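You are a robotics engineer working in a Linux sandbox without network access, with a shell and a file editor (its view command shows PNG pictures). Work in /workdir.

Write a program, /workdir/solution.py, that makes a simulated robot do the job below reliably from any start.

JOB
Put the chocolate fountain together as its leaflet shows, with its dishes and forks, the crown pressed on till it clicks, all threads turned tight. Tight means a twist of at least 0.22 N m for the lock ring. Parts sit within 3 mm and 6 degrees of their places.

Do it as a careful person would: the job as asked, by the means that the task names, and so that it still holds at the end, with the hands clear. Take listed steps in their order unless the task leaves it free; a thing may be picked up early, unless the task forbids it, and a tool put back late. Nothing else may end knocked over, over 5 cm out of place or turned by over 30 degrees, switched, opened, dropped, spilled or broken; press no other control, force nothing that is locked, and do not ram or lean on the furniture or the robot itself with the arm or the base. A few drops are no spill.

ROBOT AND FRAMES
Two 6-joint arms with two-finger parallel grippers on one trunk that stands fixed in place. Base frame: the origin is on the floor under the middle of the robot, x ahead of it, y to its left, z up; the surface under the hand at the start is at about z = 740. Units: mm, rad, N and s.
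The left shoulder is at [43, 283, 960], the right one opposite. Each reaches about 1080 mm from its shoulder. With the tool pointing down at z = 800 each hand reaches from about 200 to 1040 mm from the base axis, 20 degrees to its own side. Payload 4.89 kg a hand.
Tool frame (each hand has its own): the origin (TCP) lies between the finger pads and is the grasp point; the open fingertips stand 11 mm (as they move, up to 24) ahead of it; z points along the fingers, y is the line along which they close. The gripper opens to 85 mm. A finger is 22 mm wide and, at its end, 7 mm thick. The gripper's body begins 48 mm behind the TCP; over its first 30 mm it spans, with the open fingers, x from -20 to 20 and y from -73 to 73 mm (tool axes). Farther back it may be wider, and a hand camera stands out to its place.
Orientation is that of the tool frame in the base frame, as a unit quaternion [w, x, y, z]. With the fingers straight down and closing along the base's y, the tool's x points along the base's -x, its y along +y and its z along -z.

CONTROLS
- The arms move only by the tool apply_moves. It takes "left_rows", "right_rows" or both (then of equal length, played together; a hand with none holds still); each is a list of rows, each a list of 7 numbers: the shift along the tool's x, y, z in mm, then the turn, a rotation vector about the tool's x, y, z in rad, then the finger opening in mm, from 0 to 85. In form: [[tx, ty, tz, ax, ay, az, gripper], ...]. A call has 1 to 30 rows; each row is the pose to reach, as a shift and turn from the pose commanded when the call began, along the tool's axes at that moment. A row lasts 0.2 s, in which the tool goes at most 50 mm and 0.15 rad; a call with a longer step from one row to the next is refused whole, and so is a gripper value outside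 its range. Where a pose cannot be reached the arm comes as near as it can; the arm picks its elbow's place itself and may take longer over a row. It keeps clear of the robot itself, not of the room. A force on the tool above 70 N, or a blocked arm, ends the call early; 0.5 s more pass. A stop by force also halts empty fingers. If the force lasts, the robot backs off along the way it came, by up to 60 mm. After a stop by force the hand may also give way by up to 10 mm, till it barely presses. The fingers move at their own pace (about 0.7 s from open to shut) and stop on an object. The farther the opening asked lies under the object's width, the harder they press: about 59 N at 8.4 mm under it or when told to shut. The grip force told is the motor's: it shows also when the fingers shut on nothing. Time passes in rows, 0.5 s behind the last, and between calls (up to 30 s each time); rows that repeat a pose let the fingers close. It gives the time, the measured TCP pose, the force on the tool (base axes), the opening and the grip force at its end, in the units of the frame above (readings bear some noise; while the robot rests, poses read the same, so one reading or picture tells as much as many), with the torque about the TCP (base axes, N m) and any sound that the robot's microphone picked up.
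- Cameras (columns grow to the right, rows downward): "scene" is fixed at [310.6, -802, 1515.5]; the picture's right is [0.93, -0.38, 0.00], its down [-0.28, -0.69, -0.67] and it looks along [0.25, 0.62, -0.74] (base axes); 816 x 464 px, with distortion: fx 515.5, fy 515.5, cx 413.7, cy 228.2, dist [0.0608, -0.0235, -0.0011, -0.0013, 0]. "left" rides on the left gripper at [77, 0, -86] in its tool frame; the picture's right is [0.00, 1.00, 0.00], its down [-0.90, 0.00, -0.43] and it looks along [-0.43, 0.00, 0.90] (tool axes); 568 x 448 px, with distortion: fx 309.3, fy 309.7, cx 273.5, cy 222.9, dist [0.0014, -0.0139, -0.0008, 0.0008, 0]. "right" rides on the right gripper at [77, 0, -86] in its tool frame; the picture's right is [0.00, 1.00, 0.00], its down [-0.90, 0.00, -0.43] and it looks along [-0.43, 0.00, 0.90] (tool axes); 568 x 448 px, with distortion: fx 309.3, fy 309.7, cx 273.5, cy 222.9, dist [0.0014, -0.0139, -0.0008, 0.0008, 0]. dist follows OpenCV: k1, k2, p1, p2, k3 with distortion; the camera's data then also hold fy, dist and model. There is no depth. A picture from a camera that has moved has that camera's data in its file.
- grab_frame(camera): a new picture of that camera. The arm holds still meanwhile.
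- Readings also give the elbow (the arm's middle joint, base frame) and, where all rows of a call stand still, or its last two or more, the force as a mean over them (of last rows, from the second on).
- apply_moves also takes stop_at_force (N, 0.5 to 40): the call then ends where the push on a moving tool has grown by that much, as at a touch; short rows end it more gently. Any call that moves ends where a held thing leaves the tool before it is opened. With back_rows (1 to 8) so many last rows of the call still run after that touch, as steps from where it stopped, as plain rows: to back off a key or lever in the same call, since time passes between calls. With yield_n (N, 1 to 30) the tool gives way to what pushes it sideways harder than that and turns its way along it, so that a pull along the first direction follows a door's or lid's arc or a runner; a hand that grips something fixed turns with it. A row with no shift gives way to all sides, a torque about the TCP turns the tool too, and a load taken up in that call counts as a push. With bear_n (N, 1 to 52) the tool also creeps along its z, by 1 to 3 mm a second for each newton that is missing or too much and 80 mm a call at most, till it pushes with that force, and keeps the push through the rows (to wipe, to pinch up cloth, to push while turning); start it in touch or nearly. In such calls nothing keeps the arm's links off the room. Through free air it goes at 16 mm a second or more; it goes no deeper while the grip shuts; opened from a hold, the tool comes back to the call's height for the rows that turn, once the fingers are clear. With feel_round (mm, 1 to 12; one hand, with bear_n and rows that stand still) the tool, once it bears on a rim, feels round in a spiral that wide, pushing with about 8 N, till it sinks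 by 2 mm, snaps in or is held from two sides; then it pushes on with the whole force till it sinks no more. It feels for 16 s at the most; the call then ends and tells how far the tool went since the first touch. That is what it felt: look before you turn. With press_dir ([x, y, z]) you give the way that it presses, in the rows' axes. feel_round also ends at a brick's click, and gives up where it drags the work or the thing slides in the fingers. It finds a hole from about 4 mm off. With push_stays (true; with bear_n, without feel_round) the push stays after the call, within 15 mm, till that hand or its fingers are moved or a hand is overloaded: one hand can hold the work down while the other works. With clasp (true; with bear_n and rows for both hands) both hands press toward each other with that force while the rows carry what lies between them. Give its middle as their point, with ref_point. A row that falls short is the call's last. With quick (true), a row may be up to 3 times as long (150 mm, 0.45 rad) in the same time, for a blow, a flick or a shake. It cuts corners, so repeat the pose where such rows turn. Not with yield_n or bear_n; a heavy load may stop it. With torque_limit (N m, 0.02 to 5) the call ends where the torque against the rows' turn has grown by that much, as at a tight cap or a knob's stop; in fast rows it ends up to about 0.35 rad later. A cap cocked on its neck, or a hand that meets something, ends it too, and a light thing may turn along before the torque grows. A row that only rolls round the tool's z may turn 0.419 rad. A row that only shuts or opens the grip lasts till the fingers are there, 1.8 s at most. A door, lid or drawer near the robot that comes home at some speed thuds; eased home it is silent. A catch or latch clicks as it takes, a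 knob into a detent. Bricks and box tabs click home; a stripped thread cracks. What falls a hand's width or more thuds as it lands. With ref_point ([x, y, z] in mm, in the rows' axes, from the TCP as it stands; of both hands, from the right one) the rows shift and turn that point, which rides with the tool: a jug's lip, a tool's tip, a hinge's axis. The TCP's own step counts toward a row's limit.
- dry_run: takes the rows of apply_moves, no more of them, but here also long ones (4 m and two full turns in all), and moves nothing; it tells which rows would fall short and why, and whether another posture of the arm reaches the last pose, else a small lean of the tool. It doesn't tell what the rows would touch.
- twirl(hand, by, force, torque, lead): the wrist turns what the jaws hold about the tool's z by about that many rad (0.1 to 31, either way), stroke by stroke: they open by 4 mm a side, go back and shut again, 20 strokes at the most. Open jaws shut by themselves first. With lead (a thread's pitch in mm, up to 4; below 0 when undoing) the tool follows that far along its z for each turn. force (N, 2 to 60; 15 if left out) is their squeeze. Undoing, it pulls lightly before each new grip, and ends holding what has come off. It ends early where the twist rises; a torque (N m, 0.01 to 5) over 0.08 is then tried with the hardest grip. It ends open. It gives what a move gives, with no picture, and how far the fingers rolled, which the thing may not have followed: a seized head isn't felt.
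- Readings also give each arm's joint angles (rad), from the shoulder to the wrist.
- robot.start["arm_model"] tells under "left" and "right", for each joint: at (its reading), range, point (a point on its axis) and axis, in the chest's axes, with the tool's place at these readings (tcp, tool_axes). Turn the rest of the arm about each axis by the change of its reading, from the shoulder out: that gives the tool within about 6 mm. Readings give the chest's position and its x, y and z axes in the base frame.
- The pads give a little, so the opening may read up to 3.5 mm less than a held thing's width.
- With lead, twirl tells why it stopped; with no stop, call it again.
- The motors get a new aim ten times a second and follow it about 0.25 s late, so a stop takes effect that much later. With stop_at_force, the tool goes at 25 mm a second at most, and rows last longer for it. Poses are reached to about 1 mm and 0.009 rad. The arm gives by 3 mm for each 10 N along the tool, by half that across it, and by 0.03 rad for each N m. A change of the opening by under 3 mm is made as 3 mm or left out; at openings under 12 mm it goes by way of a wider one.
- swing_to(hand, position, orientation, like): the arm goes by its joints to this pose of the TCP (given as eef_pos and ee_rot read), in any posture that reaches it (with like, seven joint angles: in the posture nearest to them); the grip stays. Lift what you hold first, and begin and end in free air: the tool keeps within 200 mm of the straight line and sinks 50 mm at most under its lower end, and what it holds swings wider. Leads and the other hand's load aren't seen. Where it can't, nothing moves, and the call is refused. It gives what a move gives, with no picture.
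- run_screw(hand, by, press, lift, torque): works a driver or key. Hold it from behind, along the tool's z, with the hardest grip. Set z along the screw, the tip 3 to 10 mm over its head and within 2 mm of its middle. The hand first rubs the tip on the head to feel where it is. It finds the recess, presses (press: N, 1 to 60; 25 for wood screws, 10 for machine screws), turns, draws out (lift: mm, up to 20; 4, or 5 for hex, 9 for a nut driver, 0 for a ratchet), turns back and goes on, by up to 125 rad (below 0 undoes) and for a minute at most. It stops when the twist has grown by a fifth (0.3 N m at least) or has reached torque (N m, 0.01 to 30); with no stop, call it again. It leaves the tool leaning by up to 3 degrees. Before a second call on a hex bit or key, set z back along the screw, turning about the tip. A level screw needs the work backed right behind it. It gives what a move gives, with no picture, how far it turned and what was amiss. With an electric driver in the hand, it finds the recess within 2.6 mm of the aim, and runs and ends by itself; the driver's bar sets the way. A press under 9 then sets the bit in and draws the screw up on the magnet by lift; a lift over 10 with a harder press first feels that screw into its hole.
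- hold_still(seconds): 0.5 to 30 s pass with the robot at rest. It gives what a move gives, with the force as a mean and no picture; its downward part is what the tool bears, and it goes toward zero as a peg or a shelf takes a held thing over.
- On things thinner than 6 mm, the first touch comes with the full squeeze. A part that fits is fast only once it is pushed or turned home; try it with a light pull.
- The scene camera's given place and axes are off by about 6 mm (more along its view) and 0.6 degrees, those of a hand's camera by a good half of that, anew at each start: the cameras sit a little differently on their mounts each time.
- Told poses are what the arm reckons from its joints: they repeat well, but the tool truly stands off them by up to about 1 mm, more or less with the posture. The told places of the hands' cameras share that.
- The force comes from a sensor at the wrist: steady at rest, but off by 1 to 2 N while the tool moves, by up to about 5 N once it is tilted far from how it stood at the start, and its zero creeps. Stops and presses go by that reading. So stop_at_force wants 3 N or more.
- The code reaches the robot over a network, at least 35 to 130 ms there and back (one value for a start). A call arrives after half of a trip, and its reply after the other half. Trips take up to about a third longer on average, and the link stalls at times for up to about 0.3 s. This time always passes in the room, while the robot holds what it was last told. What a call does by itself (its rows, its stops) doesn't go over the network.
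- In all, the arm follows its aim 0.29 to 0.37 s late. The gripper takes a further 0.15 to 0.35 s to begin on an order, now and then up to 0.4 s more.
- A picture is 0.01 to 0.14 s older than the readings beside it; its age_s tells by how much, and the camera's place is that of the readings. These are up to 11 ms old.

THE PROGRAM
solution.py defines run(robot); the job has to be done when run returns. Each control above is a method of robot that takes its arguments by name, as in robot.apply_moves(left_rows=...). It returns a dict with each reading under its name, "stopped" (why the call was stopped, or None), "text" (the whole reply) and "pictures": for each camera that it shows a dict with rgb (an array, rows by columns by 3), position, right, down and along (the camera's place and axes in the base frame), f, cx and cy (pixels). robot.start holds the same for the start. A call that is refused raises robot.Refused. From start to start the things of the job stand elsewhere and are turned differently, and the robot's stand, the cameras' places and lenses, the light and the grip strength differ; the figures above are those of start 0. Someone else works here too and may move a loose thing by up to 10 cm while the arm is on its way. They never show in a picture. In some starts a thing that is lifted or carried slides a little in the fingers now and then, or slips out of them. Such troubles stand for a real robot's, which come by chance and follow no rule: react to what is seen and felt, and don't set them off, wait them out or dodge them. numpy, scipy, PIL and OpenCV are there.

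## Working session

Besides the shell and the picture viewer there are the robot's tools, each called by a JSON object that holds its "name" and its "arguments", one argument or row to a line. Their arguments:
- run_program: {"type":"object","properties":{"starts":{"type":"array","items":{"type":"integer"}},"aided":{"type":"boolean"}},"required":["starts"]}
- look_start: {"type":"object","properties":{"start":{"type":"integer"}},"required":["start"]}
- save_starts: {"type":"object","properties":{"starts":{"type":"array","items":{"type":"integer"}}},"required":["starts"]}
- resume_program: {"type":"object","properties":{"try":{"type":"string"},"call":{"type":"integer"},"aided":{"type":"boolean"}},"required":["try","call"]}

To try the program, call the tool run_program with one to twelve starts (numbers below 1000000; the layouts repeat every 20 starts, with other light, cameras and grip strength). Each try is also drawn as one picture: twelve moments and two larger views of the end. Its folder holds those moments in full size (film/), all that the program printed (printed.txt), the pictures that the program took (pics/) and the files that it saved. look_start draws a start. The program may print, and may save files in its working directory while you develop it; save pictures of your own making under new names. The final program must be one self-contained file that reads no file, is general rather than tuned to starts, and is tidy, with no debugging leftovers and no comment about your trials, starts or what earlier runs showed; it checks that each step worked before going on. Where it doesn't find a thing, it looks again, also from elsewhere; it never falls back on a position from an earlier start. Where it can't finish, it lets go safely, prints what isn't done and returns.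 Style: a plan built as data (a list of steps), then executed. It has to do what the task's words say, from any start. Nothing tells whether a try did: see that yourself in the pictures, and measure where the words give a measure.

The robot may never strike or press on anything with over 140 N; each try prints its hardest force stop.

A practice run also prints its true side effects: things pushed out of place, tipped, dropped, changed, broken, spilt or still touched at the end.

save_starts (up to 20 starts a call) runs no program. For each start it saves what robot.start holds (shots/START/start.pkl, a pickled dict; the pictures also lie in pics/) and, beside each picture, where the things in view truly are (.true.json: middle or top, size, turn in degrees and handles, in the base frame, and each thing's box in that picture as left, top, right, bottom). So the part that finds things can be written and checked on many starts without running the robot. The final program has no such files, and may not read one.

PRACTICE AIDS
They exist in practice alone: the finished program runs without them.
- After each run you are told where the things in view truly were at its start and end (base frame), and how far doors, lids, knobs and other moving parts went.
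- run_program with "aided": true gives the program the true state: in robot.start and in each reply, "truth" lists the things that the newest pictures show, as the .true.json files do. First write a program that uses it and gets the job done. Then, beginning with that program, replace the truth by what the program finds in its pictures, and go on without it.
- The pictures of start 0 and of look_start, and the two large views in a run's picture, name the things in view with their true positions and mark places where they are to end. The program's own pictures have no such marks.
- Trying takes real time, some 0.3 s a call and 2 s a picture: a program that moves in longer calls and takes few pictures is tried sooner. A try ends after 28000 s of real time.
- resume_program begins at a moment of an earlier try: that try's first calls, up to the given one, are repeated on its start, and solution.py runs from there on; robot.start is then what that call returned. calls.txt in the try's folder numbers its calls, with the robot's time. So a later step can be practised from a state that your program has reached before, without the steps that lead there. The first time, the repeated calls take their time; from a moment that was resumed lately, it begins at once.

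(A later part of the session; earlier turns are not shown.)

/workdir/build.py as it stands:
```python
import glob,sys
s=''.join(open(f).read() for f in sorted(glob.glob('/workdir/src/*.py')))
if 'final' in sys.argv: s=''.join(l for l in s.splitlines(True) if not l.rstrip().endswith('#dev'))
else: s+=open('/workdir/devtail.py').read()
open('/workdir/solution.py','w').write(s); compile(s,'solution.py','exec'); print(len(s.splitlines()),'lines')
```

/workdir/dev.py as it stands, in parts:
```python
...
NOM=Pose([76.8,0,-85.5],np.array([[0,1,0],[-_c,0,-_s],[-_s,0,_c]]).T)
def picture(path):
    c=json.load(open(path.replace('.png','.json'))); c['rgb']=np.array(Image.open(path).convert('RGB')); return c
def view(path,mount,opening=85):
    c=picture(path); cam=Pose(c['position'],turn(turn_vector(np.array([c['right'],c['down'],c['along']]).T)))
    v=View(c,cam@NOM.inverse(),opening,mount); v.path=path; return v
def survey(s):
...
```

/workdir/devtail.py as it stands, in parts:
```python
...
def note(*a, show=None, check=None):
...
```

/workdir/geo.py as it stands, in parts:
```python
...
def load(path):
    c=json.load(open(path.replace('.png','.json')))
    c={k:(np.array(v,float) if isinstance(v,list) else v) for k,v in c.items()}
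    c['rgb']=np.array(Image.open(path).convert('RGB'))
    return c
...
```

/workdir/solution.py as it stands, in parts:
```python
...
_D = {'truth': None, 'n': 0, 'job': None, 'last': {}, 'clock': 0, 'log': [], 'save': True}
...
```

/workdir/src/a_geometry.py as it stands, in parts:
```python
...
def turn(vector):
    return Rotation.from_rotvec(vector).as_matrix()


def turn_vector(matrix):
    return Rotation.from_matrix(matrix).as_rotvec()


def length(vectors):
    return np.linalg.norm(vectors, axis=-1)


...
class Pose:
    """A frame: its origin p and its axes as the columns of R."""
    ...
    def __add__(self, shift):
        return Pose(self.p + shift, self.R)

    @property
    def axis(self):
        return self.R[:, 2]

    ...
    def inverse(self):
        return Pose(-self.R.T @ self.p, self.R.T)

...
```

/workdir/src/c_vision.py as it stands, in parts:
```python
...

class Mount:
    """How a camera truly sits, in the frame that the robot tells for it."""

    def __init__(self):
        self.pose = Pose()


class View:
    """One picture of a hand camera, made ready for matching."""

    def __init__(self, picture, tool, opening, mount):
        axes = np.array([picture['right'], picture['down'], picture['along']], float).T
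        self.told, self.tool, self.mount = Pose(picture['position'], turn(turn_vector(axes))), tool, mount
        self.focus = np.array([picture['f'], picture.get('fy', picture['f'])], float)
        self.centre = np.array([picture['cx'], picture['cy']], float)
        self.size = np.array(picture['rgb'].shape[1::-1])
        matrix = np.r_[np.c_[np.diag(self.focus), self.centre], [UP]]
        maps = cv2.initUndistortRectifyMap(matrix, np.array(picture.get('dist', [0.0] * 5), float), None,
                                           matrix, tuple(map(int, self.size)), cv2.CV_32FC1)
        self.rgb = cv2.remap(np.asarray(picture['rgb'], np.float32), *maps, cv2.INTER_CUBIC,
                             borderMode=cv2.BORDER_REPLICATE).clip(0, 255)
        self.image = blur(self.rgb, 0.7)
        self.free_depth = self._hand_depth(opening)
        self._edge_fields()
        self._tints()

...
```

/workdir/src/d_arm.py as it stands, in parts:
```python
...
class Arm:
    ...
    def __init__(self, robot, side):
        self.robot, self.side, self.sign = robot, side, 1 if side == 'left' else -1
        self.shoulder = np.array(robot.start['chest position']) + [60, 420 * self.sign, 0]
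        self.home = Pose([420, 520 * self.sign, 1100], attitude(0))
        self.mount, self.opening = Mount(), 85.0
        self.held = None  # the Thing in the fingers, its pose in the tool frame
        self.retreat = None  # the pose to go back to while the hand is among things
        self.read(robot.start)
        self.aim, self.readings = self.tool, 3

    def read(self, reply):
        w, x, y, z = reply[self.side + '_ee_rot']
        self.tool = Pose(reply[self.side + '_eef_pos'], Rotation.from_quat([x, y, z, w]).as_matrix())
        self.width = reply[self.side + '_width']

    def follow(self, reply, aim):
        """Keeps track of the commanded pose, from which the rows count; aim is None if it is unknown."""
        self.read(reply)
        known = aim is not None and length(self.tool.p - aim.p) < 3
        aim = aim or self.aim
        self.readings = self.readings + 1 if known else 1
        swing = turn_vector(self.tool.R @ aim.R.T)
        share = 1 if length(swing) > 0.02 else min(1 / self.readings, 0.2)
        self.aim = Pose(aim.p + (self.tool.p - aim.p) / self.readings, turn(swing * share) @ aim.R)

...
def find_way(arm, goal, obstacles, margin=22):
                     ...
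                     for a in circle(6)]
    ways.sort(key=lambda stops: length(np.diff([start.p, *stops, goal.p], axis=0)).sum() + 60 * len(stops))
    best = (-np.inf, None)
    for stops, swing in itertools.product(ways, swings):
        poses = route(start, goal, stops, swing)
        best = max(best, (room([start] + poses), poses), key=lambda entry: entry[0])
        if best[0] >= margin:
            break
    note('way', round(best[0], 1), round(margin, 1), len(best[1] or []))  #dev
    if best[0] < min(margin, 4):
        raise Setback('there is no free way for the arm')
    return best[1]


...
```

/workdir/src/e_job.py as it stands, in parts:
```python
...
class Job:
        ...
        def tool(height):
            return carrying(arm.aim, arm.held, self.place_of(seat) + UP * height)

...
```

```bash
cd /workdir; ls runs/011_start200 runs/011_start200/pics; cat runs/011_start200/calls.txt | cut -c1-300; cat runs/011_start200/pics/003_left.json; python3 - <<'E'
import pickle
from dev import *
for s in (0,1,2,3):
    st=pickle.load(open('shots/%d/start.pkl'%s,'rb'))
    if s==0: print(st.keys()); print({k:v for k,v in st['pictures']['left'].items() if k!='rgb'}, st['left_ee_rot'])
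    for side in ('left','right'):
        w,x,y,z=st[side+'_ee_rot']; tool=Pose(st[side+'_eef_pos'],Rotation.from_quat([x,y,z,w]).as_matrix()); c=st['pictures'][side]
        m=tool.inverse()@Pose(c['position'],np.array([c['right'],c['down'],c['along']]).T); print(m.p,turn_vector(m.R@NOM.R.T)*1000)
E
cat tmp/o1
```

```text
runs/011_start200:
calls.txt
film
film.png
pics
printed.txt
solution.py

runs/011_start200/pics:
000_left.json
000_left.png
000_right.json
000_right.png
000_scene.json
000_scene.png
003_left.json
003_left.png
1 2.5 s apply_moves
2 4.2 s apply_moves
3 4.4 s grab_frame
{"position": [373.0, 290.4, 1165.4], "right": [-0.0008, 1.0, -0.0019], "down": [0.9014, 0.0015, 0.433], "along": [0.433, -0.0014, -0.9014], "f": 309.3, "cx": 273.5, "cy": 222.9, "fy": 309.7, "dist": [0.0014, -0.0139, -0.0008, 0.0008, 0], "model": "radial", "age_s": 0.049}dict_keys(['stopped', 'text', 'clock', 'left_eef_pos', 'left_ee_rot', 'left_force', 'left_wrist_torque', 'left_width', 'left_finger_force', 'left_joint angles', 'left_elbow', 'right_eef_pos', 'right_ee_rot', 'right_force', 'right_wrist_torque', 'right_width', 'right_finger_force', 'right_joint angles', 'right_elbow', 'chest position', 'chest axes', 'pictures', 'arm_model'])
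{'position': array([ 554.1,  217. , 1138.9]), 'right': array([-0.,  1.,  0.]), 'down': array([0.9, 0. , 0.4]), 'along': array([ 0.4,  0. , -0.9]), 'f': 309.3, 'cx': 273.5, 'cy': 222.9, 'fy': 309.7, 'dist': array([ 0., -0., -0.,  0.,  0.]), 'model': 'radial', 'age_s': 0.035} [0.0, 0.0, 1.0, 0.0]
[ 76.5   0.9 -85.4] [ 0.  -0.2 -0.3]
[ 76.7  -0.1 -85.4] [0.4 0.3 0.1]
[ 76.1   0.5 -85.5] [ 0.5 -1.3 -0.6]
[ 77.    0.  -85.5] [ 0.6 -1.   0.3]
[ 76.8  -1.  -85.4] [-0.7  1.8  0.3]
[ 76.3   0.1 -85.5] [0.4 1.7 0.3]
[ 77.1  -0.6 -85.3] [ 1.3 -0.5  0.2]
[ 76.8  -0.3 -85.7] [ 1.7 -0.5 -0.7]
== layout 0 base [690.7 -37.6 740. ] -91
dish        (0.09, 'right') [ 479. -485.] [-30.   0.  -0.] -> 0.08 [-45.  -0.  -0.] [(28.0, 22, 11), (28.0, 22, 11), (18.9, 17.9, 18)] 0s
dish        (0.08, 'right') [ 725. -498.] [-15.  -0.   0.] -> 0.08 [30. -0.  0.] [(26.7, 22, 17), (18.4, 17.4, 12)] 0s
basin       (0.43, 'left') [525. 193.] [ 15.   0. -23.] -> 0.02 [ 15.   0. -23.] [(28.0, 22, 15), (28.0, 22, 11), (28.0, 22, 11)] 0s
lock ring   (0.98, 'right') [ 413. -137.] [15. -0.  0.] -> 0.58 [15. -0.  0.] [(28.0, 22, 17), (28.0, 22, 14), (28.0, 22, 12)] 0s
auger       (0.44, 'right') [838. -20.] [15. 14. -0.] -> 0.0 [15. 14.  0.] [(28.0, 22, 5), (27.5, 22, 7)] 0s
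tower       (1.33, 'left') [923. 140.] [-15.  14.  -0.] -> 0.32 [-15.  14.   0.] [(28.0, 22, 16), (28.0, 22, 19), (28.0, 22, 13)] 0s
large tier  (1.62, 'left') [770. 221.] [ 0. 43.  0.] -> 0.49 [-0. 43.  0.] [(28.0, 22, 11), (25.3, 22, 14)] 1s
medium tier (2.04, 'right') [ 816. -230.] [30. 43.  0.] -> 0.47 [30. 43.  0.] [(28.0, 22, 18), (28.0, 22, 16), (25.3, 22, 13)] 1s
small tier  (0.23, 'right') [ 792. -342.] [ 0. -0. -0.] -> 0.22 [ 0. -0.  0.] [(28.0, 22, 14), (26.8, 22, 14)] 0s
crown       (0.08, 'right') [ 840. -464.] [-45.  -0.  -0.] -> 0.05 [-45.  -0.  -0.] [(26.4, 22, 15), (26.8, 22, 17)] 0s
fork        (0.3, 'right') [ 617. -310.] [-76. -45.  -0.] -> 0.1 [-31.  45.  -0.] [(28.0, 22, 14), (25.9, 22, 18)] 1s
fork        (0.42, 'right') [ 542. -260.] [-110.  -45.    0.] -> 0.14 [-35.  45.  -0.] [(27.0, 22, 22), (22.7, 22, 21)] 1s
fork        (0.53, 'right') [ 719. -263.] [-87. -45.  -0.] -> 0.09 [18. 45.  0.] [(28.0, 22, 19), (25.9, 22, 27)] 0s
fork        (0.36, 'right') [ 677. -243.] [-92. -45.   0.] -> 0.11 [28. 45. -0.] [(22.5, 22, 25), (24.4, 22, 29)] 0s
== layout 1 base [614.1 -15.  740. ] 170
dish        (0.12, 'right') [ 706. -503.] [-15.   0.   0.] -> 0.12 [15.  0.  0.] [(28.0, 22, 11), (28.0, 22, 12), (19.9, 18.9, 19)] 1s
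dish        (0.1, 'right') [ 524. -446.] [-15.   0.   0.] -> 0.1 [-45.   0.   0.] [(28.0, 22, 17), (19.9, 18.9, 18)] 1s
basin       (0.44, 'left') [734. 208.] [-30.  -0. -23.] -> 0.01 [-30.   0. -23.] [(28.0, 22, 19), (28.0, 22, 15), (28.0, 22, 10)] 0s
lock ring   (1.0, 'right') [ 797. -468.] [-15.  -0.   0.] -> 0.59 [-15.  -0.   0.] [(28.0, 22, 16), (28.0, 22, 14), (28.0, 22, 17)] 0s
auger       (0.95, 'right') [902.  19.] [45. 26.  0.] -> 0.01 [45. 26. -0.] [(28.0, 22, 13), (25.9, 22, 13)] 0s
tower       (0.73, 'right') [809.  -2.] [30. 14.  0.] -> 0.31 [30. 14. -0.] [(24.7, 22, 7), (26.2, 22, 11)] 1s
large tier  (2.02, 'left') [929. 214.] [ 0. 43. -0.] -> 0.49 [-0. 43.  0.] [(28.0, 22, 16), (28.0, 22, 19), (23.6, 22, 15)] 1s
medium tier (2.06, 'right') [ 849. -211.] [-15.  43.  -0.] -> 0.49 [-15.  43.  -0.] [(28.0, 22, 17), (27.8, 22, 17), (25.3, 22, 13)] 1s
small tier  (0.94, 'right') [1006. -445.] [ 0. 26. -0.] -> 0.16 [ 0. 26. -0.] [(28.0, 22, 18), (28.0, 22, 20)] 0s
crown       (0.06, 'right') [ 683. -379.] [-45.  -0.  -0.] -> 0.04 [-45.  -0.  -0.] [(28.0, 22, 15), (26.8, 22, 15)] 0s
fork        (0.43, 'right') [ 587. -242.] [-121.  -45.   -0.] -> 0.14 [29. 45.  0.] [(25.2, 22, 18), (25.9, 22, 32)] 1s
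fork        (3.0, 'right') [ 763. -259.] [-85. -54.  -0.] -> 1.88 [-115.   36.    0.] [(28.0, 22, 29), (25.9, 22, 16)] 1s
fork        (0.53, 'right') [ 686. -263.] [-86. -45.   0.] -> 0.09 [-11.  45.   0.] [(28.0, 22, 19), (25.9, 22, 23)] 0s
fork        (0.39, 'right') [ 724. -233.] [-86. -45.  -0.] -> 0.15 [-56.  45.  -0.] [(24.6, 22, 21), (22.9, 22, 21)] 0s
== layout 2 base [660.3 -91.7 740. ] -179
dish        (0.15, 'right') [ 417. -312.] [ 0. -0.  0.] -> 0.13 [30. -0.  0.] [(28.0, 22, 11), (28.0, 22, 10), (20.1, 19.1, 17)] 1s
dish        (0.06, 'right') [ 616. -576.] [-30.   0.  -0.] -> 0.06 [-30.   0.  -0.] [(28.0, 22, 19), (18.9, 17.9, 19)] 1s
basin       (0.46, 'left') [652. 155.] [-45.  -0. -23.] -> 0.03 [-15.  -0. -23.] [(28.0, 22, 17), (28.0, 22, 15), (28.0, 22, 10)] 0s
lock ring   (0.99, 'right') [ 710. -444.] [-15.  -0.   0.] -> 0.59 [-15.  -0.   0.] [(28.0, 22, 18), (28.0, 22, 12), (28.0, 22, 13)] 0s
auger       (0.55, 'left') [807. 143.] [30. -0. -0.] -> 0.09 [30. -0. -0.] [(28.0, 22, 16), (28.0, 22, 17), (27.5, 22, 12)] 0s
tower       (0.58, 'left') [782.  63.] [-15.  -0.   0.] -> 0.52 [-15.  -0.   0.] [(24.5, 22, 7), (28.0, 22, 11)] 0s
large tier  (1.69, 'left') [952. 102.] [-15.  43.  -0.] -> 0.49 [-15.  43.  -0.] [(28.0, 22, 13), (25.4, 22, 17)] 1s
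medium tier (2.04, 'right') [ 801. -291.] [45. 43. -0.] -> 0.48 [45. 43.  0.] [(28.0, 22, 19), (28.0, 22, 15), (25.3, 22, 13)] 1s
small tier  (0.29, 'right') [ 886. -513.] [-15.  -0.   0.] -> 0.22 [-15.  -0.   0.] [(28.0, 22, 15), (28.0, 22, 18)] 0s
crown       (0.05, 'right') [ 737. -570.] [-45.  -0.   0.] -> 0.04 [-45.   0.   0.] [(28.0, 22, 15), (26.8, 22, 18)] 0s
fork        (0.33, 'right') [ 570. -343.] [-90. -45.  -0.] -> 0.12 [30. 45. -0.] [(28.0, 22, 14), (25.9, 22, 29)] 1s
fork        (2.09, 'right') [ 492. -281.] [-101.  -45.    0.] -> 1.85 [-101.   45.   -0.] [(28.0, 22, 28), (23.3, 22, 17)] 1s
fork        (0.59, 'right') [ 682. -306.] [-92. -45.   0.] -> 0.08 [-17.  45.  -0.] [(28.0, 22, 18), (23.9, 22, 26)] 0s
fork        (0.3, 'right') [ 628. -284.] [-83. -45.   0.] -> 0.09 [-23.  45.   0.] [(28.0, 22, 22), (23.8, 22, 20)] 1s
== layout 3 base [661.8 -25.7 740. ] 2
dish        (0.08, 'right') [ 757. -403.] [-15.  -0.   0.] -> 0.07 [30. -0.  0.] [(28.0, 22, 11), (28.0, 22, 11), (18.8, 17.8, 11)] 0s
dish        (0.16, 'right') [ 583. -481.] [-15.   0.  -0.] -> 0.15 [-60.   0.  -0.] [(28.0, 22, 11), (19.9, 18.9, 13)] 0s
basin       (0.42, 'left') [586. 197.] [ 15.   0. -23.] -> 0.02 [ 15.   0. -23.] [(28.0, 22, 18), (28.0, 22, 12), (26.7, 22, 10)] 0s
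lock ring   (0.99, 'right') [ 502. -232.] [ 0. -0.  0.] -> 0.58 [ 0. -0.  0.] [(28.0, 22, 16), (28.0, 22, 12), (26.6, 22, 11)] 0s
auger       (0.88, 'left') [891. 101.] [-15.  14.  -0.] -> 0.01 [-15.  14.   0.] [(28.0, 22, 17), (28.0, 22, 19), (27.5, 22, 11)] 0s
tower       (1.12, 'left') [858. -37.] [-30.  26.  -0.] -> 0.27 [-30.  26.  -0.] [(28.0, 22, 6), (28.0, 22, 11)] 1s
large tier  (1.62, 'left') [884. 229.] [ 0. 43.  0.] -> 0.49 [-0. 43.  0.] [(28.0, 22, 13), (28.0, 22, 13)] 1s
medium tier (2.01, 'right') [ 869. -181.] [ 0. 43.  0.] -> 0.48 [ 0. 43.  0.] [(28.0, 22, 18), (27.8, 22, 18), (25.3, 22, 14)] 1s
small tier  (0.24, 'right') [ 855. -342.] [0. 0. 0.] -> 0.22 [0. 0. 0.] [(25.1, 22, 13), (28.0, 22, 15)] 0s
crown       (0.11, 'right') [ 896. -453.] [-15.  -0.  -0.] -> 0.03 [-15.  -0.  -0.] [(28.0, 22, 16), (26.8, 22, 18)] 0s
fork        (0.33, 'right') [ 619. -285.] [-91. -45.  -0.] -> 0.1 [-1. 45. -0.] [(28.0, 22, 18), (24.9, 22, 24)] 1s
fork        (0.75, 'right') [ 683. -279.] [-84. -45.  -0.] -> 0.11 [36. 45. -0.] [(28.0, 22, 22), (25.7, 22, 29)] 0s
fork        (1.61, 'right') [ 776. -251.] [-99. -34.  -0.] -> 0.52 [-54.  56.  -0.] [(26.3, 22, 30), (23.6, 22, 18)] 1s
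fork        (0.7, 'right') [ 728. -252.] [-90. -45.   0.] -> 0.45 [120.  45.   0.] [(28.0, 22, 18), (25.9, 22, 40)] 0s
== layout 4 base [592.7  62.4 740. ] -177
dish        (0.12, 'right') [ 758. -300.] [ 0. -0.  0.] -> 0.12 [30. -0.  0.] [(28.0, 22, 11), (28.0, 22, 10), (18.6, 17.6, 16)] 1s
dish        (0.09, 'right') [ 471. -414.] [-15.   0.  -0.] -> 0.08 [-30.   0.  -0.] [(24.4, 22, 18), (19.7, 18.7, 19)] 1s
basin       (0.44, 'left') [533. 308.] [-30.  -0.  23.] -> 0.03 [-15.  -0.  23.] [(26.7, 22, 21), (28.0, 22, 12), (28.0, 22, 11)] 0s
lock ring   (1.0, 'right') [ 803. -376.] [ 0. -0.  0.] -> 0.59 [-0. -0.  0.] [(28.0, 22, 17), (28.0, 22, 15), (28.0, 22, 17)] 0s
auger       (0.44, 'left') [800. 170.] [-15.   0.  -0.] -> 0.0 [-15.   0.  -0.] [(28.0, 22, 19), (28.0, 22, 16), (27.5, 22, 10)] 0s
tower       (0.47, 'left') [879. 262.] [ 0. -0.  0.] -> 0.29 [-0. -0.  0.] [(28.0, 22, 11), (28.0, 22, 14)] 0s
large tier  (1.62, 'left') [766. 318.] [ 0. 43.  0.] -> 0.49 [ 0. 43. -0.] [(28.0, 22, 12), (24.8, 22, 13)] 1s
medium tier (2.0, 'right') [ 757. -188.] [30. 43.  0.] -> 0.47 [30. 43.  0.] [(28.0, 22, 15), (28.0, 22, 16), (22.6, 22, 13)] 1s
small tier  (0.23, 'right') [ 607. -320.] [ 0. -0.  0.] -> 0.23 [-0. -0.  0.] [(26.9, 22, 13), (28.0, 22, 15)] 0s
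crown       (2.94, 'right') [ 950. -292.] [45. 26.  0.] -> 0.01 [45. 26. -0.] [(15.9, 14.9, 21), (21.3, 20.3, 21)] 1s
fork        (0.47, 'right') [ 573. -179.] [-99. -45.  -0.] -> 0.12 [36. 45. -0.] [(28.0, 22, 29), (25.9, 22, 31)] 1s
fork        (1.72, 'left') [ 522. -128.] [-99. -34.  -0.] -> 0.33 [-129.   56.   -0.] [(28.0, 22, 17), (22.0, 22, 25), (23.4, 22, 23)] 1s
fork        (1.05, 'right') [ 672. -184.] [-90. -45.   0.] -> 0.1 [ 0. 45.  0.] [(28.0, 22, 23), (28.0, 22, 17), (25.9, 22, 25)] 0s
fork        (0.42, 'right') [ 628. -178.] [-96. -45.  -0.] -> 0.14 [-21.  45.   0.] [(28.0, 22, 26), (22.5, 22, 22)] 1s
== layout 5 base [537.4 107.9 740. ] -3
dish        (0.03, 'right') [378. -93.] [30. -0.  0.] -> 0.03 [30. -0.  0.] [(28.0, 22, 11), (28.0, 22, 10), (18.9, 17.9, 5)] 0s
dish        (0.1, 'right') [ 741. -406.] [-15.  -0.   0.] -> 0.1 [-30.  -0.   0.] [(28.0, 22, 16), (18.8, 17.8, 14)] 0s
basin       (0.43, 'left') [732. 343.] [ 0. -0. 23.] -> 0.02 [ 0. -0. 23.] [(28.0, 22, 19), (28.0, 22, 14), (28.0, 22, 12)] 0s
lock ring   (2.33, 'right') [1009. -327.] [30. 14.  0.] -> 0.66 [30. 14.  0.] [(28.0, 22, 16), (26.1, 22, 20), (24.1, 22, 21)] 1s
auger       (0.44, 'left') [815. 167.] [-15.  -0.   0.] -> 0.0 [-15.  -0.   0.] [(28.0, 22, 20), (28.0, 22, 17), (27.3, 22, 11)] 0s
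tower       (0.28, 'left') [728.  93.] [-15.   0.  -0.] -> 0.28 [-15.   0.  -0.] [(28.0, 22, 6), (27.8, 22, 11)] 0s
large tier  (1.62, 'left') [958. 311.] [ 0. 43.  0.] -> 0.49 [ 0. 43. -0.] [(28.0, 22, 16), (28.0, 22, 17)] 1s
medium tier (1.77, 'left') [811. -24.] [-75.  43.   0.] -> 0.51 [-60.  43.   0.] [(28.0, 22, 13), (22.8, 22, 13)] 1s
small tier  (0.65, 'right') [ 817. -151.] [15. -0.  0.] -> 0.22 [15. -0.  0.] [(28.0, 22, 13), (28.0, 22, 18), (28.0, 22, 15)] 0s
crown       (0.04, 'right') [ 528. -364.] [-15.  -0.   0.] -> 0.03 [-15.  -0.   0.] [(26.2, 22, 15), (26.8, 22, 18)] 0s
fork        (0.32, 'right') [ 611. -184.] [-74. -45.   0.] -> 0.1 [31. 45. -0.] [(28.0, 22, 15), (25.9, 22, 26)] 1s
fork        (0.38, 'right') [ 732. -171.] [-88. -45.   0.] -> 0.12 [32. 45. -0.] [(28.0, 22, 27), (23.9, 22, 27)] 1s
fork        (0.52, 'right') [ 680. -128.] [-85. -45.  -0.] -> 0.26 [110.  45.   0.] [(28.0, 22, 27), (25.9, 22, 38)] 1s
fork        (0.87, 'right') [ 484. -150.] [-128.  -45.   -0.] -> 0.22 [127.  45.   0.] [(28.0, 22, 42), (25.9, 22, 44)] 1s
== layout 6 base [644.7 -91.1 740. ] -91
dish        (0.13, 'right') [ 375. -199.] [15. -0.  0.] -> 0.12 [-45.  -0.   0.] [(28.0, 22, 11), (28.0, 22, 10), (19.1, 18.1, 8)] 0s
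dish        (0.23, 'right') [ 381. -375.] [-15.  -0.   0.] -> 0.08 [30. -0.  0.] [(28.0, 22, 12), (18.9, 17.9, 9)] 0s
basin       (0.23, 'right') [419.  63.] [ 45.  -0. -23.] -> 0.02 [ 45.   0. -23.] [(28.0, 22, 11), (28.0, 22, 11)] 0s
lock ring   (0.6, 'right') [ 528. -568.] [-30.  -0.   0.] -> 0.6 [-30.  -0.   0.] [(26.2, 22, 16), (28.0, 22, 17)] 0s
auger       (0.54, 'left') [812.  93.] [-15.  -0.   0.] -> 0.05 [-15.  -0.   0.] [(28.0, 22, 16), (28.0, 22, 18), (25.4, 22, 10)] 0s
tower       (0.35, 'left') [742.  99.] [-15.  -0.   0.] -> 0.34 [-15.  -0.   0.] [(28.0, 22, 9), (28.0, 22, 11)] 0s
large tier  (1.62, 'left') [860. 209.] [-0. 43.  0.] -> 0.49 [ 0. 43. -0.] [(28.0, 22, 14), (28.0, 22, 14)] 1s
medium tier (2.04, 'right') [ 758. -378.] [-30.  43.  -0.] -> 0.5 [-15.  43.  -0.] [(28.0, 22, 19), (28.0, 22, 13), (28.0, 22, 13)] 1s
small tier  (0.28, 'right') [ 876. -533.] [-15.  -0.   0.] -> 0.22 [-15.  -0.   0.] [(28.0, 22, 16), (28.0, 22, 18)] 0s
crown       (0.02, 'right') [ 662. -502.] [-15.  -0.   0.] -> 0.02 [-15.  -0.   0.] [(23.4, 22, 14), (26.8, 22, 16)] 0s
fork        (0.27, 'right') [ 463. -225.] [-69. -45.   0.] -> 0.08 [-24.  45.  -0.] [(28.0, 22, 20), (25.9, 22, 18)] 1s
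fork        (0.33, 'right') [ 530. -344.] [-100.  -45.    0.] -> 0.11 [-25.  45.  -0.] [(25.2, 22, 22), (25.9, 22, 24)] 1s
fork        (0.54, 'right') [ 669. -299.] [-87. -45.  -0.] -> 0.1 [18. 45.  0.] [(28.0, 22, 20), (25.9, 22, 27)] 1s
fork        (0.28, 'right') [ 604. -342.] [-61. -45.   0.] -> 0.09 [29. 45.  0.] [(26.7, 22, 22), (25.9, 22, 25)] 0s
== layout 7 base [722.6 -34.8 740. ] -93
dish        (0.1, 'right') [ 691. -452.] [-15.   0.  -0.] -> 0.1 [-45.   0.  -0.] [(28.0, 22, 11), (28.0, 22, 11), (19.0, 18.0, 19)] 0s
dish        (0.06, 'right') [ 542. -184.] [15. -0.  0.] -> 0.05 [30. -0.  0.] [(28.0, 22, 8), (20.1, 19.1, 4)] 0s
basin       (0.45, 'left') [638. 198.] [-30.   0.  23.] -> 0.04 [-45.   0.  23.] [(28.0, 22, 16), (28.0, 22, 15), (28.0, 22, 10)] 0s
lock ring   (1.0, 'right') [ 795. -515.] [-15.  -0.   0.] -> 0.6 [-15.  -0.   0.] [(28.0, 22, 20), (28.0, 22, 14), (28.0, 22, 17)] 0s
auger       (0.91, 'left') [896. 105.] [-15.  14.  -0.] -> 0.01 [-15.  14.  -0.] [(28.0, 22, 18), (28.0, 22, 19), (23.3, 22, 10)] 0s
tower       (3.5, 'left') [1076.   96.] [-45.  60.  -0.] -> 0.17 [-45.  60.  -0.] [(19.4, 18.4, 14), (25.3, 22, 16)] 1s
```

```bash
cd /workdir; python3 - <<'E'
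p='src/c_vision.py'; s=open(p).read()
s=s.replace('''class Mount:
    """How a camera truly sits, in the frame that the robot tells for it."""

    def __init__(self):
        self.pose = Pose()
''','''def told_pose(picture):
    axes = np.array([picture['right'], picture['down'], picture['along']], float).T
    return Pose(picture['position'], turn(turn_vector(axes)))


class Mount:
    """How a camera is told to sit on its tool, and how it truly sits in that told frame."""

    def __init__(self, told):
        self.told, self.pose = told, Pose()
''')
s=s.replace('''    def __init__(self, picture, tool, opening, mount):
        axes = np.array([picture['right'], picture['down'], picture['along']], float).T
        self.told, self.tool, self.mount = Pose(picture['position'], turn(turn_vector(axes))), tool, mount
''','''    def __init__(self, picture, opening, mount):
        self.told, self.mount = told_pose(picture), mount
        self.tool = self.told @ mount.told.inverse()
''')
open(p,'w').write(s)
p='src/d_arm.py'; s=open(p).read()
s=s.replace("        self.mount, self.opening = Mount(), 85.0\n","        self.opening = 85.0\n")
s=s.replace("        self.aim, self.readings = self.tool, 3\n","        self.aim, self.readings = self.tool, 3\n        self.mount = Mount(self.tool.inverse() @ told_pose(robot.start['pictures'][side]))\n")
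s=s.replace("""        self.read(reply)
        view = View(reply['pictures'][self.side], self.tool, self.width, self.mount)
""","""        view = View(reply['pictures'][self.side], self.width, self.mount)
        note('TOOLDIFF', view.tool.p - self.tool.p) if length(view.tool.p - self.tool.p) > 0.5 else None  #dev
        self.tool = view.tool
""")
open(p,'w').write(s)
p='dev.py'; s=open(p).read()
s=s.replace("""    c=picture(path); cam=Pose(c['position'],turn(turn_vector(np.array([c['right'],c['down'],c['along']]).T)))
    v=View(c,cam@NOM.inverse(),opening,mount)""","""    c=picture(path)
    v=View(c,opening,mount)""").replace("Mount()","Mount(NOM)")
open(p,'w').write(s)
E
sed -i 's/Mount()/Mount(NOM)/' tmp/t8.py; python3 build.py; grep -c FAIL tmp/o1
```

```text
1541 lines
0
```

{"name": "run_program", "arguments": {
  "starts": [200],
  "aided": true
}}

```text
start 200: the program crashed; ended at 101 s after 36 calls; force stops 0; side effects: none; picture: runs/012_start200/film.png
truly, at the start (base frame, mm): fountain base middle [692.0, -38.0, 794.0], turned -91.0 degrees; dip dish middle [480.0, -485.0, 757.0], turned 146.0 degrees; dip dish middle [726.0, -498.0, 757.0], turned -70.0 degrees; steel basin middle [527.0, 193.0, 756.0], turned 168.0 degrees; plastic auger middle [839.0, -20.0, 797.0], turned -87.0 degrees; steel tower middle [925.0, 140.0, 806.0], turned -6.0 degrees; large tier middle [771.0, 222.0, 757.0], turned -125.0 degrees; medium tier middle [817.0, -230.0, 756.0], turned -99.0 degrees; small tier middle [794.0, -342.0, 755.0], turned -80.0 degrees; dipping fork middle [543.0, -260.0, 746.0], turned 162.0 degrees; dipping fork middle [618.0, -311.0, 746.0], turned -165.0 degrees; dipping fork middle [679.0, -242.0, 746.0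], turned 180.0 degrees; dipping fork middle [721.0, -263.0, 746.0], turned -176.0 degrees; lock ring middle [414.0, -137.0, 747.0], turned -124.0 degrees; fountain crown middle [841.0, -463.0, 752.0], turned 30.0 degrees; candle cup middle [578.0, 333.0, 753.0], turned 0.0 degrees
truly, at the end (base frame, mm): fountain base middle [692.0, -38.0, 794.0], turned -91.0 degrees; dip dish middle [480.0, -485.0, 757.0], turned 146.0 degrees; dip dish middle [726.0, -498.0, 757.0], turned -70.0 degrees; steel basin middle [527.0, 193.0, 756.0], turned 168.0 degrees; plastic auger middle [839.0, -20.0, 797.0], turned -87.0 degrees; steel tower middle [925.0, 140.0, 806.0], turned -6.0 degrees; large tier middle [771.0, 222.0, 757.0], turned -125.0 degrees; medium tier middle [817.0, -230.0, 756.0], turned -99.0 degrees; small tier middle [794.0, -342.0, 755.0], turned -80.0 degrees; dipping fork middle [543.0, -260.0, 746.0], turned 162.0 degrees; dipping fork middle [618.0, -311.0, 746.0], turned -165.0 degrees; dipping fork middle [679.0, -242.0, 746.0], turned 180.0 degrees; dipping fork middle [721.0, -263.0, 746.0], turned -176.0 degrees; lock ring middle [414.0, -137.0, 747.0], turned -124.0 degrees; fountain crown middle [841.0, -463.0, 752.0], turned 30.0 degrees; short red candle middle [646.0, 504.0, 771.0], turned -90.0 degrees
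se
    way 26.4 22 6
    TOOLDIFF [-0.5 -0.2 -0.4]
    way 26.4 22 5
    way 28.0 22 14
    way 28.0 22 28
    calibrated (0.6213274147797239, 6.190168597084327) [692.4 -37.8 740. ] [ 2.5  3.9 -2.1]
    leaflet 0.5 [ 897.2 -130.8  740. ] True
    leaflet 0.31 [897.1 702.4 740. ] True
    leaflet 0.29 [896.2  -5.1 740. ] False
    leaflet 0.22 [ 898.3 -287.3  740. ] False
    leaflet 0.13 [1025.  -111.2  740. ] False
    leaflet 0.09 [1108.3 -516.7  740. ] False
    found basin 0.49 [527.1 193.6 755.7] 0.0 | err [ 0.1  0.6 -0.3] tilt 0 0.0
    found dish 0.48 [ 726.3 -498.4  757.5] 0.0 | err [ 0.3 -0.4  0.5] tilt 0 0.0
    found dish 0.48 [ 480.6 -484.9  757.5] 0.0 | err [0.6 0.1 0.5] tilt 0 0.0
    found lock ring 0.45 [ 414.9 -136.6  747. ] 0.0 | err [ 0.9  0.4 -0. ] tilt 0 0.0
    found fork 0.45 [ 679.1 -242.6  746.3] 1.57 | err [ 0.1 -0.6  0.3] tilt 90 90.0
    found fork 0.44 [ 721.  -263.3  746.3] 1.57 | err [ 0.  -0.3  0.3] tilt 90 90.0
    found crown 0.43 [ 841.9 -464.1  752.5] 0.0 | err [ 0.9 -1.1  0.5] tilt 0 0.0
    found large tier 0.41 [771.4 222.2 757. ] 0.0 | err [ 0.4  0.2 -0. ] tilt 0 0.0
    found medium tier 0.41 [ 817.8 -229.9  756. ] 0.0 | err [ 0.8  0.1 -0. ] tilt 0 0.0
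    found small tier 0.37 [ 794. -342.  755.] 0.0 | err [-0.  0. -0.] tilt 0 0.0
    found fork 0.37 [ 543.6 -260.7  746.3] 1.57 | err [ 0.6 -0.7  0.3] tilt 90 90.0
    found fork 0.32 [ 619.  -311.   746.3] 1.57 | err [1.  0.  0.3] tilt 90 90.0
    found auger 0.27 [839.5 -19.1 797. ] 0.0 | err [ 0.5  0.9 -0. ] tilt 0 0.0
    found tower 0.26 [925.1 141.2 805.8] 0.0 | err [ 0.1  1.2 -0.2] tilt 0 0.0
done: find the base and the parts
    choice 0.09 right [ 480.6 -484.9  757.5] [-0.5 -0.   0. ]
    way 28.0 22 15
    sight dish [(0.45, array([ 0.1,  0. , -0. ]))] #17
Traceback (most recent call last):
  File "solution.py", line 1499, in run
    carry_out(job, action, arguments)
    ~~~~~~~~~^^^^^^^^^^^^^^^^^^^^^^^^
  File "solution.py", line 1487, in carry_out
    return action(job, attempt, *arguments)
  File "solution.py", line 1368, in assemble
    arm = self.take(seat)
  File "solution.py", line 1309, in take
    arm.glide(grasp() + rise - UP * 12)
              ~~~~~~~~~~~~~~~^~~~~~~~~
TypeError: unsupported operand type(s) for -: 'Pose' and 'float'
```

```bash
cd /workdir; python3 - <<'E'
p='src/a_geometry.py'; s=open(p).read()
s=s.replace('''        return Pose(self.p + shift, self.R)
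''','''        return Pose(self.p + shift, self.R)

    def __sub__(self, shift):
        return Pose(self.p - shift, self.R)
''')
open(p,'w').write(s)
p='src/d_arm.py'; s=open(p).read()
s=s.replace("> 0.5 else None  #dev","> 1.2 else None  #dev").replace("    note('way', round(best[0], 1), round(margin, 1), len(best[1] or []))  #dev","    note('way', round(best[0], 1), round(margin, 1), len(best[1] or [])) if best[0] < 15 or not _D['save'] else None  #dev")
open(p,'w').write(s)
E
python3 build.py; python3 -m pyflakes solution.py; grep -c FAIL tmp/o1; awk '/==/{l=$3} /->/{ if (match($0,/\(([0-9.]+),/)) {c=substr($0,RSTART+1,RLENGTH-2); if (c+0>2.3) print l, $0}}' tmp/o1
```

```text
1544 lines
0
1 fork        (3.0, 'right') [ 763. -259.] [-85. -54.  -0.] -> 1.88 [-115.   36.    0.] [(28.0, 22, 29), (25.9, 22, 16)] 1s
4 crown       (2.94, 'right') [ 950. -292.] [45. 26.  0.] -> 0.01 [45. 26. -0.] [(15.9, 14.9, 21), (21.3, 20.3, 21)] 1s
5 lock ring   (2.33, 'right') [1009. -327.] [30. 14.  0.] -> 0.66 [30. 14.  0.] [(28.0, 22, 16), (26.1, 22, 20), (24.1, 22, 21)] 1s
7 tower       (3.5, 'left') [1076.   96.] [-45.  60.  -0.] -> 0.17 [-45.  60.  -0.] [(19.4, 18.4, 14), (25.3, 22, 16)] 1s
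python3.13: No module named pyflakes
```

{"name": "run_program", "arguments": {
  "starts": [200],
  "aided": true
}}

```text
start 200: the program ran to its end; ended at 611 s after 271 calls; force stops 0; side effects: none; picture: runs/013_start200/film.png
truly, at the start (base frame, mm): fountain base middle [692.0, -38.0, 794.0], turned -91.0 degrees; dip dish middle [480.0, -485.0, 757.0], turned 146.0 degrees; dip dish middle [726.0, -498.0, 757.0], turned -70.0 degrees; steel basin middle [527.0, 193.0, 756.0], turned 168.0 degrees; plastic auger middle [839.0, -20.0, 797.0], turned -87.0 degrees; steel tower middle [925.0, 140.0, 806.0], turned -6.0 degrees; large tier middle [771.0, 222.0, 757.0], turned -125.0 degrees; medium tier middle [817.0, -230.0, 756.0], turned -99.0 degrees; small tier middle [794.0, -342.0, 755.0], turned -80.0 degrees; dipping fork middle [543.0, -260.0, 746.0], turned 162.0 degrees; dipping fork middle [618.0, -311.0, 746.0], turned -165.0 degrees; dipping fork middle [679.0, -242.0, 746.0], turned 180.0 degrees; dipping fork middle [721.0, -263.0, 746.0], turned -176.0 degrees; lock ring middle [414.0, -137.0, 747.0], turned -124.0 degrees; fountain crown middle [841.0, -463.0, 752.0], turned 30.0 degrees; candle cup middle [578.0, 333.0, 753.0], turned 0.0 degrees
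truly, at the end (base frame, mm): fountain base middle [691.0, -37.0, 794.0], turned -87.0 degrees; dip dish middle [618.0, 41.0, 773.0], turned 128.0 degrees; dip dish middle [628.0, -125.0, 773.0], turned -22.0 degrees; steel basin middle [692.0, -37.0, 818.0], turned 178.0 degrees; plastic auger middle [691.0, -37.0, 891.0], turned -76.0 degrees; steel tower middle [692.0, -38.0, 885.0], turned -16.0 degrees; large tier middle [692.0, -38.0, 858.0], turned -122.0 degrees; medium tier middle [692.0, -38.0, 889.0], turned -98.0 degrees; small tier middle [692.0, -38.0, 918.0], turned -76.0 degrees; dipping fork middle [543.0, -260.0, 746.0], turned 162.0 degrees; dipping fork middle [618.0, -311.0, 746.0], turned -165.0 degrees; dipping fork middle [679.0, -242.0, 746.0], turned 180.0 degrees; dipping fork middle [721.0, -263.0, 746.0], turned -176.0 degrees; lock ring middle [691.0, -37.0, 812.0], turned -124.0 degrees; fountain crown middle [692.0, -38.0, 953.0], turned 35.0 degrees; candle cup middle [578.0, 525.0, 753.0], turned 0.0 degrees
; ']
    said t=546 [693.7 -39.3 988.6] w 35.2 F [-0.2, -0.1, 0.1] ['stopped in row 3 (right hand): the held thing left the tool; the commanded pose is now the measured one']
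  the crown has not clicked
    fountain 0.58 0.47 [ 0.3 -0.1 -0. ]
    said t=553 [692.  -37.8 989.1] w 34.5 F [0.5, -0.2, 1.6] ['stopped in row 5 (right hand): the force on the tool changed by as much as was asked; ']
    said t=556 [691.7 -36.7 989.3] w 34.5 F [-0.1, 0.4, 1.0] ['stopped in row 2 (right hand): the held thing left the tool; the commanded pose is now the measured one']
    said t=559 [692.3 -37.7 997.1] w 34.1 F [-0.2, -0.4, -0.7] ['stopped in row 4 (right hand): the held thing left the tool; the commanded pose is now the measured one']
  a move was stopped: stopped in row 4 (right hand): the held thing left the tool; the commanded pose is now the measured one
    fountain 0.57 0.47 [-0.2  0.1  0. ]
    said t=568 [691.7 -37.3 989.3] w 34.1 F [-0.4, -0.1, 1.1] ['stopped in row 5 (right hand): the force on the tool changed by as much as was asked; ']
    said t=576 [ 693.   -40.8 1007.4] w 30.4 F [0.0, -0.5, 0.0] ['stopped in row 6 (right hand): the held thing left the tool; the commanded pose is now the measured one']
  a move was stopped: stopped in row 6 (right hand): the held thing left the tool; the commanded pose is now the measured one
    fountain 0.58 0.48 [ 0.1 -0.1 -0. ]
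    said t=584 [692.1 -37.3 989.2] w 34.5 F [0.0, 0.1, 0.7] ['stopped in row 5 (right hand): the force on the tool changed by as much as was asked; ']
    said t=590 [ 692.   -38.1 1001.1] w 34.1 F [-0.2, -0.2, -0.1] ['stopped in row 4 (right hand): the held thing left the tool; the commanded pose is now the measured one']
  a move was stopped: stopped in row 4 (right hand): the held thing left the tool; the commanded pose is now the measured one
    fountain 0.59 0.47 [-0.1 -0.2 -0. ]
    said t=598 [692.  -38.1 989.4] w 34.1 F [-0.1, 0.2, 1.0] ['stopped in row 5 (right hand): the force on the tool changed by as much as was asked; ']
    said t=605 [ 691.6  -38.3 1000.3] w 33.5 F [-0.1, 0.0, -0.6] ['stopped in row 4 (right hand): the held thing left the tool; the commanded pose is now the measured one']
  a move was stopped: stopped in row 4 (right hand): the held thing left the tool; the commanded pose is now the measured one
Stopped, as it failed 6 times. Not done: crown pressed till it clicks; fork 1 into its holder; fork 2 into its holder; fork 3 into its holder; fork 4 into its holder
```

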